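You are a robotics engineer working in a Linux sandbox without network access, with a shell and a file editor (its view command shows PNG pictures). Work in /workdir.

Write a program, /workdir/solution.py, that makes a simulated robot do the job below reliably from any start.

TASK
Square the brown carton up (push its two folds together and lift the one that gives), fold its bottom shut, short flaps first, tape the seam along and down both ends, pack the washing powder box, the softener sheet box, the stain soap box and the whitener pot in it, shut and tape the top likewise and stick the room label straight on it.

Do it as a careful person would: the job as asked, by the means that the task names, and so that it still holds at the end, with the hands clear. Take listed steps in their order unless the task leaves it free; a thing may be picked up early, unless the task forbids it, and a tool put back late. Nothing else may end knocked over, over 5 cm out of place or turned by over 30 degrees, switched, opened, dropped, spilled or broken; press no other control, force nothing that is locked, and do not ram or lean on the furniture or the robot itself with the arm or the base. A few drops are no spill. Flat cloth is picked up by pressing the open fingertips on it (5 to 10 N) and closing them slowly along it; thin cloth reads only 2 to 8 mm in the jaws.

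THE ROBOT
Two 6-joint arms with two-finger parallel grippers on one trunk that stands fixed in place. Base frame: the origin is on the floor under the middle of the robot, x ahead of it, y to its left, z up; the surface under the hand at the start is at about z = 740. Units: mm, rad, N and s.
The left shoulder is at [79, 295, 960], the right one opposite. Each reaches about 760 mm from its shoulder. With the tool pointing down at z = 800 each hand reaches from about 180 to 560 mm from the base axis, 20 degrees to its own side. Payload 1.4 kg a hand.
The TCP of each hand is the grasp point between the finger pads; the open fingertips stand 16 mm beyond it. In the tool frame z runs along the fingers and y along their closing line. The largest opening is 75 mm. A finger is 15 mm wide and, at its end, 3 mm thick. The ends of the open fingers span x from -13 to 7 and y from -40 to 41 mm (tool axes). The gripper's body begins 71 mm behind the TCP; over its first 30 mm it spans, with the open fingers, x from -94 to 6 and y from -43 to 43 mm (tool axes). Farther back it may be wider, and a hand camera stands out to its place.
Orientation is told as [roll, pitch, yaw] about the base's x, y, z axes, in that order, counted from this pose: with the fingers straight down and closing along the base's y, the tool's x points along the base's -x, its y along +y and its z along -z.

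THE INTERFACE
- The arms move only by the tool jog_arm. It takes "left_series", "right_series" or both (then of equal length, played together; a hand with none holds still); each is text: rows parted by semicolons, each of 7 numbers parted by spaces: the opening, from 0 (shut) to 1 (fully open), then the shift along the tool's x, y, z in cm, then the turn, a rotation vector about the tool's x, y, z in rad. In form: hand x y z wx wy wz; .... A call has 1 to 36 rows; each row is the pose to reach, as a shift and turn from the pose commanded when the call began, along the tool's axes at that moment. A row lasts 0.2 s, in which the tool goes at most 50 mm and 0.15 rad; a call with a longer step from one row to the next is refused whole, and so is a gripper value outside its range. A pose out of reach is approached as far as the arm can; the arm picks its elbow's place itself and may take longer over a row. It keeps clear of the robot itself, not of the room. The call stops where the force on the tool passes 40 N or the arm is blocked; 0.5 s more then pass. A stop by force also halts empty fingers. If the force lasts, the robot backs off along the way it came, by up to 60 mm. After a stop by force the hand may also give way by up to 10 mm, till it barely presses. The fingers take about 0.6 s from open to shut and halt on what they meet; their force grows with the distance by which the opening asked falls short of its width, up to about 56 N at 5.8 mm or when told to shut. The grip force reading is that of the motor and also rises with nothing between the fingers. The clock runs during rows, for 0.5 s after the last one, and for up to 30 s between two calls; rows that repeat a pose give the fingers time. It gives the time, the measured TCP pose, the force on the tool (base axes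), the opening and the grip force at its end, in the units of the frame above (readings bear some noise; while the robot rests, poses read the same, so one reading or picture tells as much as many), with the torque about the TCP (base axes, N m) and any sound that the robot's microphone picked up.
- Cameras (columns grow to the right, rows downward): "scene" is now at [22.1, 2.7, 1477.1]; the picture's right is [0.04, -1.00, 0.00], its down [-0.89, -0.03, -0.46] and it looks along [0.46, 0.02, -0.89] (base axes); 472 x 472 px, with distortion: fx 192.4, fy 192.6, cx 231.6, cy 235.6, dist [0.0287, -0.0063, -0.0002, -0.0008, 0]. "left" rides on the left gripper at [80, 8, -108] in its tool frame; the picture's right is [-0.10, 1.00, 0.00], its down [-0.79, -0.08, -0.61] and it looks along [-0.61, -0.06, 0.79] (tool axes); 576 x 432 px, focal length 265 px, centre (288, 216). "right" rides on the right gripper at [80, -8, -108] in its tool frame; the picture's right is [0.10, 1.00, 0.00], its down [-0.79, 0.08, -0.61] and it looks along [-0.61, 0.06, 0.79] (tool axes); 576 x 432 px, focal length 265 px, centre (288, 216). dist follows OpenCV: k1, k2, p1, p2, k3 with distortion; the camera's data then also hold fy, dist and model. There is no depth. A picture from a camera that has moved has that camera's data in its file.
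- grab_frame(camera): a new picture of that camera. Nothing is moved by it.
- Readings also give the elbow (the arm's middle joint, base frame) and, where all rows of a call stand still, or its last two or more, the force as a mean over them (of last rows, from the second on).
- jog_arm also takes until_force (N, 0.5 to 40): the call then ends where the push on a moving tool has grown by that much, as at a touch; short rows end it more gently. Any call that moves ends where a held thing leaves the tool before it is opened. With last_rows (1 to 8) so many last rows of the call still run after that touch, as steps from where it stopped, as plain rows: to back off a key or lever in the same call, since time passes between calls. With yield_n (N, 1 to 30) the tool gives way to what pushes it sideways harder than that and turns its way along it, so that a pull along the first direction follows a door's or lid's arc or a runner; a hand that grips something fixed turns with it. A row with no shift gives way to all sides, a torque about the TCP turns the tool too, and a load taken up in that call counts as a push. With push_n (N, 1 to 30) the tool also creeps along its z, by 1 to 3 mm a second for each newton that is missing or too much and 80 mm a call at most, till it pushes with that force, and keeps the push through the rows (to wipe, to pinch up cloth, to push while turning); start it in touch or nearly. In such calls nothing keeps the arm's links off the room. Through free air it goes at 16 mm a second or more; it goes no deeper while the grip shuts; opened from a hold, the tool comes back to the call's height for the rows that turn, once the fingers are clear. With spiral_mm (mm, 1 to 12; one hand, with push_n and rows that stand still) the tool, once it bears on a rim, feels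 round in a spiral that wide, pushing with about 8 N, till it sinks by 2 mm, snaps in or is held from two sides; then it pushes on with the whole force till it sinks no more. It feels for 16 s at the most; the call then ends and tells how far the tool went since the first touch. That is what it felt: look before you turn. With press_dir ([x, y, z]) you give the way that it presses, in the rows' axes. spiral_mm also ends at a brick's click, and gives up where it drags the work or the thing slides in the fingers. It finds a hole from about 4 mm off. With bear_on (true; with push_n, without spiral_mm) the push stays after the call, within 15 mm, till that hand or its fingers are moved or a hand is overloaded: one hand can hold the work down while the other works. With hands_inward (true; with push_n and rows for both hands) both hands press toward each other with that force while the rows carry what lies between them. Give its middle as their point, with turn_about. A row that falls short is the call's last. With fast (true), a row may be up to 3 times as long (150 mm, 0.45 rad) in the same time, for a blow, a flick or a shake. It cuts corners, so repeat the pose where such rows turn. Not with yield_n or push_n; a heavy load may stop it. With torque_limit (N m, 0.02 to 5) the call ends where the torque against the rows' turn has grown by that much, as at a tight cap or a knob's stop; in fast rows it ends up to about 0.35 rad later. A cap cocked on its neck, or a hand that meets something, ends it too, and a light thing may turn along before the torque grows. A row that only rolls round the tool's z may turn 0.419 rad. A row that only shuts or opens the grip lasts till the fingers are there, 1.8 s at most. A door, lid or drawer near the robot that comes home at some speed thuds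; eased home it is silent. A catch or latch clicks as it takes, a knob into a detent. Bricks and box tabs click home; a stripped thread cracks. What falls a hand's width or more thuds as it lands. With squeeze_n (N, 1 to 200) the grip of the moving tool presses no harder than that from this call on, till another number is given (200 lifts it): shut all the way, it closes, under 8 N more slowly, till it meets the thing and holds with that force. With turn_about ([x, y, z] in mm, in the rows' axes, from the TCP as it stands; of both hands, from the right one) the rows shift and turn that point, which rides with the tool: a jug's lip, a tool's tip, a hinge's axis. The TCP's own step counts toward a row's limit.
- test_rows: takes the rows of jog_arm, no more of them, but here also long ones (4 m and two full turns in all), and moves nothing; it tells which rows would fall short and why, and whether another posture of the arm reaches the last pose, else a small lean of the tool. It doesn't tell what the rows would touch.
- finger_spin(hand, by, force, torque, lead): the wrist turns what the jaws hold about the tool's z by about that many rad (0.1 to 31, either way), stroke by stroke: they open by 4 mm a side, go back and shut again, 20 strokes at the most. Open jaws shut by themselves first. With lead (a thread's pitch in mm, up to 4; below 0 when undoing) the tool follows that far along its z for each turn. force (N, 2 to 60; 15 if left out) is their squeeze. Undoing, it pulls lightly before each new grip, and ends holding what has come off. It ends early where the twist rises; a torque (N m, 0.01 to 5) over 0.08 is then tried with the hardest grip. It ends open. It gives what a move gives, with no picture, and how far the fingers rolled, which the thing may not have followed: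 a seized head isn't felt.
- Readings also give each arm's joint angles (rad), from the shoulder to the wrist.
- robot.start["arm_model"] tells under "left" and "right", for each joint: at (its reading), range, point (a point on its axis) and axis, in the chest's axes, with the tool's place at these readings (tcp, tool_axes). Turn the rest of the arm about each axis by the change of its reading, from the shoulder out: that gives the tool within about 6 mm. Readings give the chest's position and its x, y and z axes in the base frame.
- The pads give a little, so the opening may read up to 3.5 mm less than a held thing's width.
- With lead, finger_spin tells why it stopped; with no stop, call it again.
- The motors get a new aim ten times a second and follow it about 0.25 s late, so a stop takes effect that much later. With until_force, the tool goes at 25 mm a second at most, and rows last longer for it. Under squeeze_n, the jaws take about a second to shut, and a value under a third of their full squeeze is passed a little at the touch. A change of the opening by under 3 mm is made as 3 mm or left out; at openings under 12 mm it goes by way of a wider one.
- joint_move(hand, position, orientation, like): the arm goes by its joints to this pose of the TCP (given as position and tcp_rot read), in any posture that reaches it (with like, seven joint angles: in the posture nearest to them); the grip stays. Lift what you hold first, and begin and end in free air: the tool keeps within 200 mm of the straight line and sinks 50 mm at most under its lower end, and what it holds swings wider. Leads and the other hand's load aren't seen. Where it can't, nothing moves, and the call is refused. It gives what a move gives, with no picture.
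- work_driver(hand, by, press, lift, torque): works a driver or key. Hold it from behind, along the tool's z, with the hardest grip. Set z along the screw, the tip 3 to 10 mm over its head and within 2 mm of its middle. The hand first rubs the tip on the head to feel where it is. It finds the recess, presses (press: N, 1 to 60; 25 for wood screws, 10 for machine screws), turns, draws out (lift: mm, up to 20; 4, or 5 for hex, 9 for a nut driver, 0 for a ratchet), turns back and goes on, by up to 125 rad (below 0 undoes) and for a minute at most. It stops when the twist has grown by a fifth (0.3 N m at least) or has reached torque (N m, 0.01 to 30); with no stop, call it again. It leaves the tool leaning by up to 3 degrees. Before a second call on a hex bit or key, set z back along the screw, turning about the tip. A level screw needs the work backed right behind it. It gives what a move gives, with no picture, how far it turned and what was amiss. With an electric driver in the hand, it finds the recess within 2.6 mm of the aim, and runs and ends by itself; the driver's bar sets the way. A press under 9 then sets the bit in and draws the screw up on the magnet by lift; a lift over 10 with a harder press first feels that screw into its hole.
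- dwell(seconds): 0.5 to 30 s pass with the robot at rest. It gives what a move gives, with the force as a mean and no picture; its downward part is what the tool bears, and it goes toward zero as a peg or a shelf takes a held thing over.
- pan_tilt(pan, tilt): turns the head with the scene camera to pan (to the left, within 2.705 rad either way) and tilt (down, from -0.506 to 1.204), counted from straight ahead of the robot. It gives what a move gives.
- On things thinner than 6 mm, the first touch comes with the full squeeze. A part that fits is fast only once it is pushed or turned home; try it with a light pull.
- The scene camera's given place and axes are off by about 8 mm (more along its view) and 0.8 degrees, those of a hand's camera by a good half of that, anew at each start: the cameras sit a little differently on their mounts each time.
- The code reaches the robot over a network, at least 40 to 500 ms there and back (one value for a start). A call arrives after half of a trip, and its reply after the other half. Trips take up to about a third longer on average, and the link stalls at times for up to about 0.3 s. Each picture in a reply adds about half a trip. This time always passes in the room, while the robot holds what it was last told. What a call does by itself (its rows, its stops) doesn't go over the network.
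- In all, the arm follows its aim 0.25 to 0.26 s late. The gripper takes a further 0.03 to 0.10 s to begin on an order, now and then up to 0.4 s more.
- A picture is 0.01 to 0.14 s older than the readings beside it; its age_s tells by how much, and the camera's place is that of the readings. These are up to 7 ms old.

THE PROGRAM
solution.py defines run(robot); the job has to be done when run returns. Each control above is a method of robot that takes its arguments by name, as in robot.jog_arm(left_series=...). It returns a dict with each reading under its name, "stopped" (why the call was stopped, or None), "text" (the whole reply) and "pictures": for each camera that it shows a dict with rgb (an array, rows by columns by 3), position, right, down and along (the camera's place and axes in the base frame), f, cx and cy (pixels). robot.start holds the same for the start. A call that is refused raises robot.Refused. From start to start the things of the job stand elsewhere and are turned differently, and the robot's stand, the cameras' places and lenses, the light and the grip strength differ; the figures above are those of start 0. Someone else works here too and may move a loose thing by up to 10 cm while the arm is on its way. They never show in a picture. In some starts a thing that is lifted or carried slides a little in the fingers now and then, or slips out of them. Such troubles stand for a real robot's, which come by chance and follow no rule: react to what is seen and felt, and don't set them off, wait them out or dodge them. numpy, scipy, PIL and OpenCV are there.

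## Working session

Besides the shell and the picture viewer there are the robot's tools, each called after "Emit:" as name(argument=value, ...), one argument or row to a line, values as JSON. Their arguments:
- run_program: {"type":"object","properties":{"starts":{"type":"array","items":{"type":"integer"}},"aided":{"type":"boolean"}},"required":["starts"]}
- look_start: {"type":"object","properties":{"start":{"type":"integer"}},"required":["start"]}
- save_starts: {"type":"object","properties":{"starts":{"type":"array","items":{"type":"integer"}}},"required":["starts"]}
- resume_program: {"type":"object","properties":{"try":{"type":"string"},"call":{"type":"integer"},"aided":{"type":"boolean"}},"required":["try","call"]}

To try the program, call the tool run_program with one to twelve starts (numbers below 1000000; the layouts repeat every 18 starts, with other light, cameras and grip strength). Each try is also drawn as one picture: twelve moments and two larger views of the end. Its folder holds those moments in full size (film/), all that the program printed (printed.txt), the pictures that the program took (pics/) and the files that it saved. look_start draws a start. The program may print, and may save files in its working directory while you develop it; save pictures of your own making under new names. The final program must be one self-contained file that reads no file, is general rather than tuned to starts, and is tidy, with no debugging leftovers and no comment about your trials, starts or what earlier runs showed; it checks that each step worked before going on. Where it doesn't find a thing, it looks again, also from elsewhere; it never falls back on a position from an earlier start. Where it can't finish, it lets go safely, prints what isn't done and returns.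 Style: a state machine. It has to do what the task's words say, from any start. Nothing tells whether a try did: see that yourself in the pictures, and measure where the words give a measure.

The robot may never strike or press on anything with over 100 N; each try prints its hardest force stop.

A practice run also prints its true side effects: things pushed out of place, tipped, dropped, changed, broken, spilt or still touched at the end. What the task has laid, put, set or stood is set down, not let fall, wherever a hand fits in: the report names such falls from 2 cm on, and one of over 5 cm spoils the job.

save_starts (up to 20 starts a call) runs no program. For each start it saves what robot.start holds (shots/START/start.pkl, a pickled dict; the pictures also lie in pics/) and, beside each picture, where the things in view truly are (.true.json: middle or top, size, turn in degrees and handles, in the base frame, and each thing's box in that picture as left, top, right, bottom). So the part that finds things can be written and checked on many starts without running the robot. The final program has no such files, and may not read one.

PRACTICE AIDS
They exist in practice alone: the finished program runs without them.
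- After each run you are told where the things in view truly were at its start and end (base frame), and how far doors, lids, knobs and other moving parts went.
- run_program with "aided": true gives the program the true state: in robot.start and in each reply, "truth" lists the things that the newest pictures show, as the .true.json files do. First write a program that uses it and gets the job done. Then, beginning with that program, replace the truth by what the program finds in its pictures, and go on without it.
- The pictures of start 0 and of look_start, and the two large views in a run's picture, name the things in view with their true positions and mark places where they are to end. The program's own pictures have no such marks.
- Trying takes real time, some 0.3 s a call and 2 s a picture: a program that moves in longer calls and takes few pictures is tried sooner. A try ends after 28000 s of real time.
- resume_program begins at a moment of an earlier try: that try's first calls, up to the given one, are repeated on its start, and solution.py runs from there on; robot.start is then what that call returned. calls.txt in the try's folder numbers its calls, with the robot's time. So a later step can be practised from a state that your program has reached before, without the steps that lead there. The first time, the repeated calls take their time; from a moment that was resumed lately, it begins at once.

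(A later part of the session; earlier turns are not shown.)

```bash
cd /workdir; ls; ls dev; wc -l dev/*.py
```

```text
dev
pics
runs
shots
solution.py
start0
tmp
__pycache__
col.py
dry.py
gun.py
lib.py
lib0.py
mont.py
st.py
vis.py
  150 dev/col.py
   23 dev/dry.py
   82 dev/gun.py
  215 dev/lib.py
   35 dev/lib0.py
   15 dev/mont.py
  137 dev/st.py
   11 dev/vis.py
  668 total
```

```bash
cd /workdir; cat solution.py; cat dev/lib.py; ls runs/074_start4 runs/074_start4/pics | head -80
```

```text
import sys; sys.path.insert(0,'/workdir/dev')
from col import *
def run(robot):
    b=Bot(robot); rng=np.random.default_rng(1); b.strict=False
    c,a=flat_pose(b); print(c,a); pickle.dump(robot.start['truth'],open('truth.pkl','wb')); pickle.dump(robot.start['arm_model'],open('arm.pkl','wb'))
    park={h:(V(230,s*480,1000),ori(0,0,s*40),1) for h,s in SIDE.items()}
    obs=[(V(720,0,900),np.eye(3),V(150,250,200)),(V(400,0,740),np.eye(3),V(500,700,80))]
    for h in SIDE: b.path(jline(h,b.cmd[h],park[h]))
    b.head(0,1.2); b.pic('scene'); b.head(0,.95); b.pic('scene'); b.head(0,1.1)
    for h,s in SIDE.items():
        o='left' if h=='right' else 'right'; n=0
        for k in range(20000):
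            R=aim(-s*rng.uniform(-20,110),rng.uniform(25,90),rng.uniform(-100,100))
            P=(*lookpose(h,c+V(*rng.uniform(-30,30,2),0),R,rng.uniform(300,400),rng.uniform(12,22)),1)
            if score(h,[P],obs,True)[0]<.2: continue
            W=jline(h,b.cmd[h],P)
            if score(h,[w[h] for w in W],obs,True)[0]<.12 or min(armarm(*[(w[h],park[o])[x!=h] for x in SIDE]) for w in W)<60: continue
            b.path(W,hold=1); b.pic(h); n+=1
            if n%6==0: b.pic('scene')
            if n==18: break
        b.path(jline(h,b.cmd[h],park[h]))
import numpy as np, cv2, time, os, pickle, json
from scipy.spatial.transform import Rotation as Rot
np.set_printoptions(precision=1,suppress=True,linewidth=220)
R0=np.diag([-1.,1,-1])
def V(*a): return np.array(a,float)
def unit(v): v=np.asarray(v,float); return v/np.linalg.norm(v)
def rpy2R(r): return Rot.from_euler('xyz',r).as_matrix()@R0
def R2rpy(R): return Rot.from_matrix(R@R0).as_euler('xyz')
def ori(r=0,p=0,y=0): return rpy2R(np.radians([r,p,y]))
def rot(ax,deg): return Rot.from_rotvec(unit(ax)*np.radians(deg)).as_matrix()
def rx(d): return rot([1,0,0],d)
def ry(d): return rot([0,1,0],d)
def rz(d): return rot([0,0,1],d)
def frame(z,x):
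    z=unit(z); x=unit(np.asarray(x,float)-z*np.dot(x,z)); return np.column_stack([x,np.cross(z,x),z])
SIDE={'left':1,'right':-1}
LO=np.array([-2.58,-1.535,0.035,-1.535,0.035,-2.059]); HI=np.array([3.019,2.059,3.054,1.535,3.106,2.059])
def ik(h,p,R):
    s=SIDE[h]; W=np.asarray(p,float)-R@V(44,0,166.3)-V(60,300*s,960)
    a1=np.arctan2(W[1],W[0]); Q=rz(-np.degrees(a1))@R; z=Q[:,2]
    a5=np.arcsin(np.clip(z[1],-1,1)); ph=np.arctan2(-z[0],-z[2])
    M=(ry(np.degrees(ph))@rx(np.degrees(a5))).T@Q@R0; a6=np.arctan2(M[1,0],M[0,0])
    u=np.hypot(W[0],W[1])-20+74*np.sin(ph); v=W[2]+74*np.cos(ph); d=np.hypot(u,v)
    L1,L2=264,np.hypot(245,60); c=(d*d-L1*L1-L2*L2)/(2*L1*L2)
    e=np.arccos(np.clip(c,-1,1)); a2=np.arctan2(u,v)-np.arctan2(L2*np.sin(e),L1+L2*np.cos(e))
    a3=e-np.arctan2(245,60); a4=ph-a2-a3
    q=V(-s*a1,a2,a3+np.pi/2,a4+np.pi/2,s*a5+np.pi/2,s*a6)
    mg=min(np.min(q-LO),np.min(HI-q),(L1+L2-d)/60)
    return q,mg
def fk(h,q):
    s=SIDE[h]; D=np.degrees; P=[]
    R=rz(D(-s*q[0])); p=V(60,300*s,960)+R@V(20,0,0); P.append(p)
    R=R@ry(D(q[1])); p=p+R@V(0,0,264); P.append(p)
    R=R@ry(D(q[2])-90); p=p+R@V(245,0,60); P.append(p)
    R=R@ry(D(q[3])-90); p=p+R@V(0,0,-74); P.append(p)
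    R=R@rx(s*(D(q[4])-90))@rz(s*D(q[5]))@R0; p=p+R@V(44,0,166.3); P.append(p)
    return P,R
def q6(r,h): q=r[h+'_joint angles']; return V(q[0],q[1],*q[3:])
class Bot:
    def __init__(s,robot,res=None):
        s.r=robot; s.last=robot.start; s.n=0; s.truth=robot.start.get('truth',[])
        s.cmd={h:s.pose(h) for h in ('left','right')}
        s.g={h:min(1,s.last[h+'_grip_width']/74.5) for h in ('left','right')}
        s.log={}; s.strict=True
        if res:
            import glob
            s.log=pickle.load(open(glob.glob(f'/workdir/runs/{res[0]:03d}*/state.pkl')[0],'rb')); s.n=res[1]; s.log={k:v for k,v in s.log.items() if k<=s.n}
            s.cmd,s.g,s.last=s.log[s.n]
        import atexit
    def keep(s):
        s.log[s.n]=(dict(s.cmd),dict(s.g),{k:v for k,v in s.last.items() if k!='pictures'}); pickle.dump(s.log,open('state.pkl','wb'))
    def got(s,r):
        s.n+=1
        if 'left_position' in r: s.last=r
        if 'truth' in r: s.truth=r['truth']
        return r
    def T(s,name):
        for t in s.truth:
            if t['name']==name or t['name']=='brown carton '+name: return t
    def pose(s,h): return np.array(s.last[h+'_position'],float),rpy2R(s.last[h+'_tcp_rot'])
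    def F(s,h): return np.array(s.last[h+'_wrist_force'])
    def pic(s,c,tag=None):
        r=s.got(s.r.grab_frame(camera=c)); s.keep(); p=r['pictures'][c]
        if tag: cv2.imwrite(f'{s.n:03d}_{c}_{tag}.png',p['rgb'][...,::-1])
        return p
    def head(s,pan,tilt): s.got(s.r.pan_tilt(pan=pan,tilt=tilt)); s.keep()
    def dwell(s,t): s.got(s.r.dwell(seconds=t)); s.keep()
    def jm(s,h,p,R,**k):
        s.got(s.r.joint_move(hand=h,position=[float(x) for x in p],orientation=[float(x) for x in R2rpy(R)],**k))
        s.cmd[h]=(np.array(p,float),R); s.keep()
        return s.last
    def path(s,wps,step=40,rstep=0.13,hold=0,**k):
        """wps: list of dicts hand->(p,R[,g])"""
        hands=[h for h in ('left','right') if any(h in w for w in wps)]
        cur={h:(*s.cmd[h],s.g[h]) for h in hands}; rows=[]
        for w in wps:
            nx={h:cur[h] for h in hands}
            for h in hands:
                if h in w:
                    t=w[h]; nx[h]=(cur[h][0] if t[0] is None else np.array(t[0],float),cur[h][1] if t[1] is None else t[1],t[2] if len(t)>2 else cur[h][2])
            n=max([w.get('n',1)]+[int(np.ceil(max(np.linalg.norm(nx[h][0]-cur[h][0])/w.get('step',step),Rot.from_matrix(cur[h][1].T@nx[h][1]).magnitude()/rstep)-1e-6)) for h in hands])
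            for i in range(1,n+1):
                rows.append({h:(cur[h][0]+(nx[h][0]-cur[h][0])*i/n,cur[h][1]@Rot.from_rotvec(Rot.from_matrix(cur[h][1].T@nx[h][1]).as_rotvec()*i/n).as_matrix(),nx[h][2]) for h in hands})
            cur=nx
        rows+=[rows[-1]]*hold
        for h in hands:
            ms=[ik(h,r[h][0],r[h][1]) for r in rows]; i=int(np.argmin([m[1] for m in ms]))
            if ms[i][1]<0:
                print('!! reach',h,'row',i,rows[i][h][0],np.round(ms[i][0],2).tolist(),round(ms[i][1],2))
                if s.strict: raise SystemExit('reach')
        if DRY: s.check(rows,hands)
        while rows:
            part,rows=rows[:36],rows[36:]; kk=dict(k)
            for h in hands:
                p0,Ra=s.cmd[h]
                kk[h+'_series']='; '.join(' '.join('%.4f'%v for v in [r[h][2],*(Ra.T@(r[h][0]-p0)/10),*Rot.from_matrix(Ra.T@r[h][1]).as_rotvec()]) for r in part)
            s.got(s.r.jog_arm(**kk))
            for h in hands: s.cmd[h]=part[-1][h][:2]; s.g[h]=part[-1][h][2]
            extra=[l for l in s.last['text'].split('\n') if not l.startswith(('stops so far','clock','left_','right_','left joints','right joints','chest','head'))]
            if extra: print('  #',s.n,[e[:110] for e in extra])
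            if s.last['stopped'] or 'push_n' in k or 'yield_n' in k:
                for h in hands: s.cmd[h]=s.pose(h)
            s.keep()
            if s.last['stopped'] and 'left the tool' in s.last['text']:
                i=int(s.last['text'].split('stopped in row ')[1].split()[0].strip(':;,')); rows=part[max(0,i-2):]+rows; continue
            if s.last['stopped'] and 'until_force' not in k and 'torque_limit' not in k and s.strict: s.show('STOP'); s.carton(); raise SystemExit('stopped')
            if 'out of reach' in s.last['text'] and s.strict: print(s.last['text'][:600]); raise SystemExit('short')
            if s.last['stopped']: break
        return s.last
    obs=(); gun=None
    def check(s,rows,hands):
        import col,gun,inspect
        ln=[f.lineno for f in inspect.stack() if f.filename.endswith('solution.py')][:1]; o=[]
        for h in hands:
            r=np.array([col.clear(h,w[h],s.obs,True) for w in rows]); i=r[:,1].argmin()
            if r[:,0].min()<.08 or r[i,1]<12 or r[:,2].min()<12: o.append('%s ik %.2f obs %d@%d/%d room %d'%(h[0],r[:,0].min(),r[i,1],i,len(rows),r[:,2].min()))
        cur={h:(*s.cmd[h],s.g[h]) for h in SIDE}; aa=[]; gg=[]
        for w in rows[::2]+rows[-1:]:
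            w={**cur,**w}; ex=None
            if s.gun is not None:
                P=gun.gunpts(w['right'],s.gun); ex=np.column_stack([P,np.full(len(P),3)]); gg.append(min(col.boxd(P,*x).min() for x in [*s.obs,col.PLAT,col.TABLE]))
            aa.append(col.armarm(w['left'],w['right'],ex))
        if min(aa)<15: o.append('arms %d'%min(aa))
        if gg and min(gg)<12: o.append('gun %d'%min(gg))
        if o: print('  line',ln,'; '.join(o))
    def move(s,**k):
        w={h:k.pop(h) for h in ('left','right','n') if h in k}
        return s.path([w],**k)
    def settle(s,tol=1.5,it=3,**tg):
        for i in range(it):
            w={}
            for h,t in tg.items():
                p,R=s.pose(h); e=np.array(t[0])-p
                if np.linalg.norm(e)>tol: w[h]=(s.cmd[h][0]+e*0.9,s.cmd[h][1])
            if not w: break
            s.path([w],hold=1)
    def show(s,tag='',hands=('left','right')):
        for h in hands:
            p,R=s.pose(h); c=s.cmd[h]
            print(s.n,tag,h[0],'p',p,'err',p-c[0],'rerr',np.degrees(Rot.from_matrix(R@c[1].T).as_rotvec()),'F',s.F(h),'w',s.last[h+'_grip_width'],s.last[h+'_grasp_force'])
    def carton(s,tag=''):
        o=[]
        for t in s.truth:
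            n=t['name']
            if n=='brown carton': o.insert(0,f"C{t['centre']} y{t['yaw']} t{t['tilt']}")
            elif n.startswith('brown carton') and 'now' in t: o.append(''.join(w[0] if w!='bottom' else 'B' for w in n.split()[2:])+'=%g'%t['now'])
        o=o[:1]+[x for x in o[1:] if abs(float(x.split('=')[1]))>1.5 and x[:2] not in('bw','rw')]+[x for x in o[1:] if x[:2]=='rw' and not any(y[:2]=='lw' for y in o)]
        print('   ',s.n,tag,o[0] if o else '',' '.join(sorted(o[1:])))
    def save(s):
        pickle.dump((s.cmd,s.g),open(f'state_{s.n}.pkl','wb'))
def project(pic,P):
    d=np.atleast_2d(P)-pic['position']; z=d@pic['along']; x=d@pic['right']/z; y=d@pic['down']/z
    if 'dist' in pic:
        k1,k2,p1,p2,k3=pic['dist']; r2=x*x+y*y; g=1+k1*r2+k2*r2*r2+k3*r2**3
        x,y=x*g+2*p1*x*y+p2*(r2+2*x*x),y*g+p1*(r2+2*y*y)+2*p2*x*y
    return np.column_stack([pic['cx']+pic['f']*x,pic['cy']+pic.get('fy',pic['f'])*y])
def rays(pic,uv):
    uv=np.atleast_2d(np.asarray(uv,float))
    K=np.array([[pic['f'],0,pic['cx']],[0,pic.get('fy',pic['f']),pic['cy']],[0,0,1]])
    n=cv2.undistortPoints(uv.reshape(-1,1,2),K,np.array(pic.get('dist',np.zeros(5)),float)).reshape(-1,2)
    return n[:,:1]*pic['right']+n[:,1:]*pic['down']+np.array(pic['along'])
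def ground(pic,uv,z=740):
    d=rays(pic,uv); return pic['position']+d*((z-pic['position'][2])/d[:,2:])
def loadpic(f):
    p={k:(np.array(v) if isinstance(v,list) else v) for k,v in json.load(open(f[:-4]+'.json')).items()}
    p['rgb']=cv2.imread(f)[...,::-1].copy(); return p
def lookpose(h,target,R,dist,ang=17):
    cam=V(80,8*SIDE[h],-108); d=V(-np.sin(np.radians(ang)),0,np.cos(np.radians(ang)))
    return np.asarray(target,float)-R@(cam+d*dist),R
def tip(p,R,off=(0,0,16)):
    """TCP pose that puts the tool point off at p"""
    return np.asarray(p,float)-R@np.asarray(off,float),R
def jac(h,q,off=(0,0,0)):
    P,R=fk(h,q); p=P[-1]+R@np.asarray(off,float); J=np.zeros((6,6))
    for i in range(6):
        d=np.zeros(6); d[i]=1e-5; P2,R2=fk(h,q+d)
        J[:3,i]=(P2[-1]+R2@np.asarray(off,float)-p)/1e-5/1000; J[3:,i]=Rot.from_matrix(R2@R.T).as_rotvec()/1e-5
    return J
def jshow(b,h):
    q=q6(b.last,h); qc=ik(h,*b.cmd[h])[0]; tau=jac(h,q).T@np.r_[b.F(h),b.last[h+'_torque']]
    print('      J',h[0],'dq',np.round(q-qc,3).tolist(),'tau',np.round(tau,2).tolist())
KJ=V(80,80,80,11,11,11)
def load(h,pose,f,off=(0,0,16),m=(0,0,0)):
    """command that holds the hand at pose while its tip pushes with force f"""
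    q=ik(h,*pose[:2])[0]; dq=jac(h,q,off).T@np.r_[f,m]/KJ
    P,R=fk(h,q+dq); return (P[-1],R,*pose[2:])
def clamp(h,c,Rc,kap=35,half=78):
    s=SIDE[h]; k=np.radians(kap)
    z=V(0,-s*np.cos(k),-np.sin(k)); x=V(0,-s*np.sin(k),np.cos(k))
    return tip(c+Rc@V(0,s*half,0),Rc@frame(z,x))
def both(c,Rc,f=0,half=78,g=0.8,kap=35,**k):
    w=dict(k)
    for h in SIDE:
        p=clamp(h,c,Rc,kap,half); w[h]=(*(load(h,p,Rc@V(0,-SIDE[h]*f,0)) if f else p),g)
    return w
import sys
DRY='dry' in os.path.basename(sys.argv[0]) if sys.argv else False
DQMAX=V(.1,.1,.1,.3,.3,.2)
def servo(b,wps,gain=.8,n=2,rep=0,tol=4,say=None,keep=False):
    """wps: dicts hand->(p,R,g[,force]); each is one call, with the lag of the last call added"""
    if not keep or not hasattr(b,'dq'): b.dq={h:np.zeros(6) for h in SIDE}
    for k,w in enumerate(list(wps)+[wps[-1]]*rep):
        c={}
        for h in SIDE:
            if h not in w: continue
            t=w[h]; q=ik(h,*t[:2])[0]+b.dq[h]
            if len(t)>3: q=q+jac(h,q,(0,0,16)).T@np.r_[t[3],0,0,0]/KJ
            P,R=fk(h,q); c[h]=(P[-1],R,t[2])
        b.path([dict(c,n=w.get('n',n))]); E=[]
        for h in c:
            if not DRY: b.dq[h]=np.clip(b.dq[h]+gain*(ik(h,*w[h][:2])[0]-ik(h,*b.pose(h))[0]),-DQMAX,DQMAX)
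            E.append(b.pose(h)[0]-w[h][0])
        if say: say(E)
        if k>=len(wps)-1 and max(map(np.linalg.norm,E))<tol: break
Bot.servo=servo
runs/074_start4:
arm.pkl
calls.txt
film
film.png
pics
printed.txt
solution.py
state.pkl
truth.pkl

runs/074_start4/pics:
000_left.json
000_left.png
000_right.json
000_right.png
000_scene.json
000_scene.png
005_scene.json
005_scene.png
007_scene.json
007_scene.png
011_left.json
011_left.png
013_left.json
013_left.png
016_left.json
016_left.png
018_left.json
018_left.png
021_left.json
021_left.png
023_left.json
023_left.png
024_scene.json
024_scene.png
026_left.json
026_left.png
029_left.json
029_left.png
031_left.json
031_left.png
034_left.json
034_left.png
036_left.json
036_left.png
039_left.json
039_left.png
040_scene.json
040_scene.png
042_left.json
042_left.png
045_left.json
045_left.png
047_left.json
047_left.png
051_left.json
051_left.png
053_left.json
053_left.png
056_left.json
056_left.png
057_scene.json
057_scene.png
061_right.json
061_right.png
063_right.json
063_right.png
066_right.json
066_right.png
068_right.json
068_right.png
071_right.json
071_right.png
074_right.json
074_right.png
075_scene.json
075_scene.png
077_right.json
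077_right.png
```

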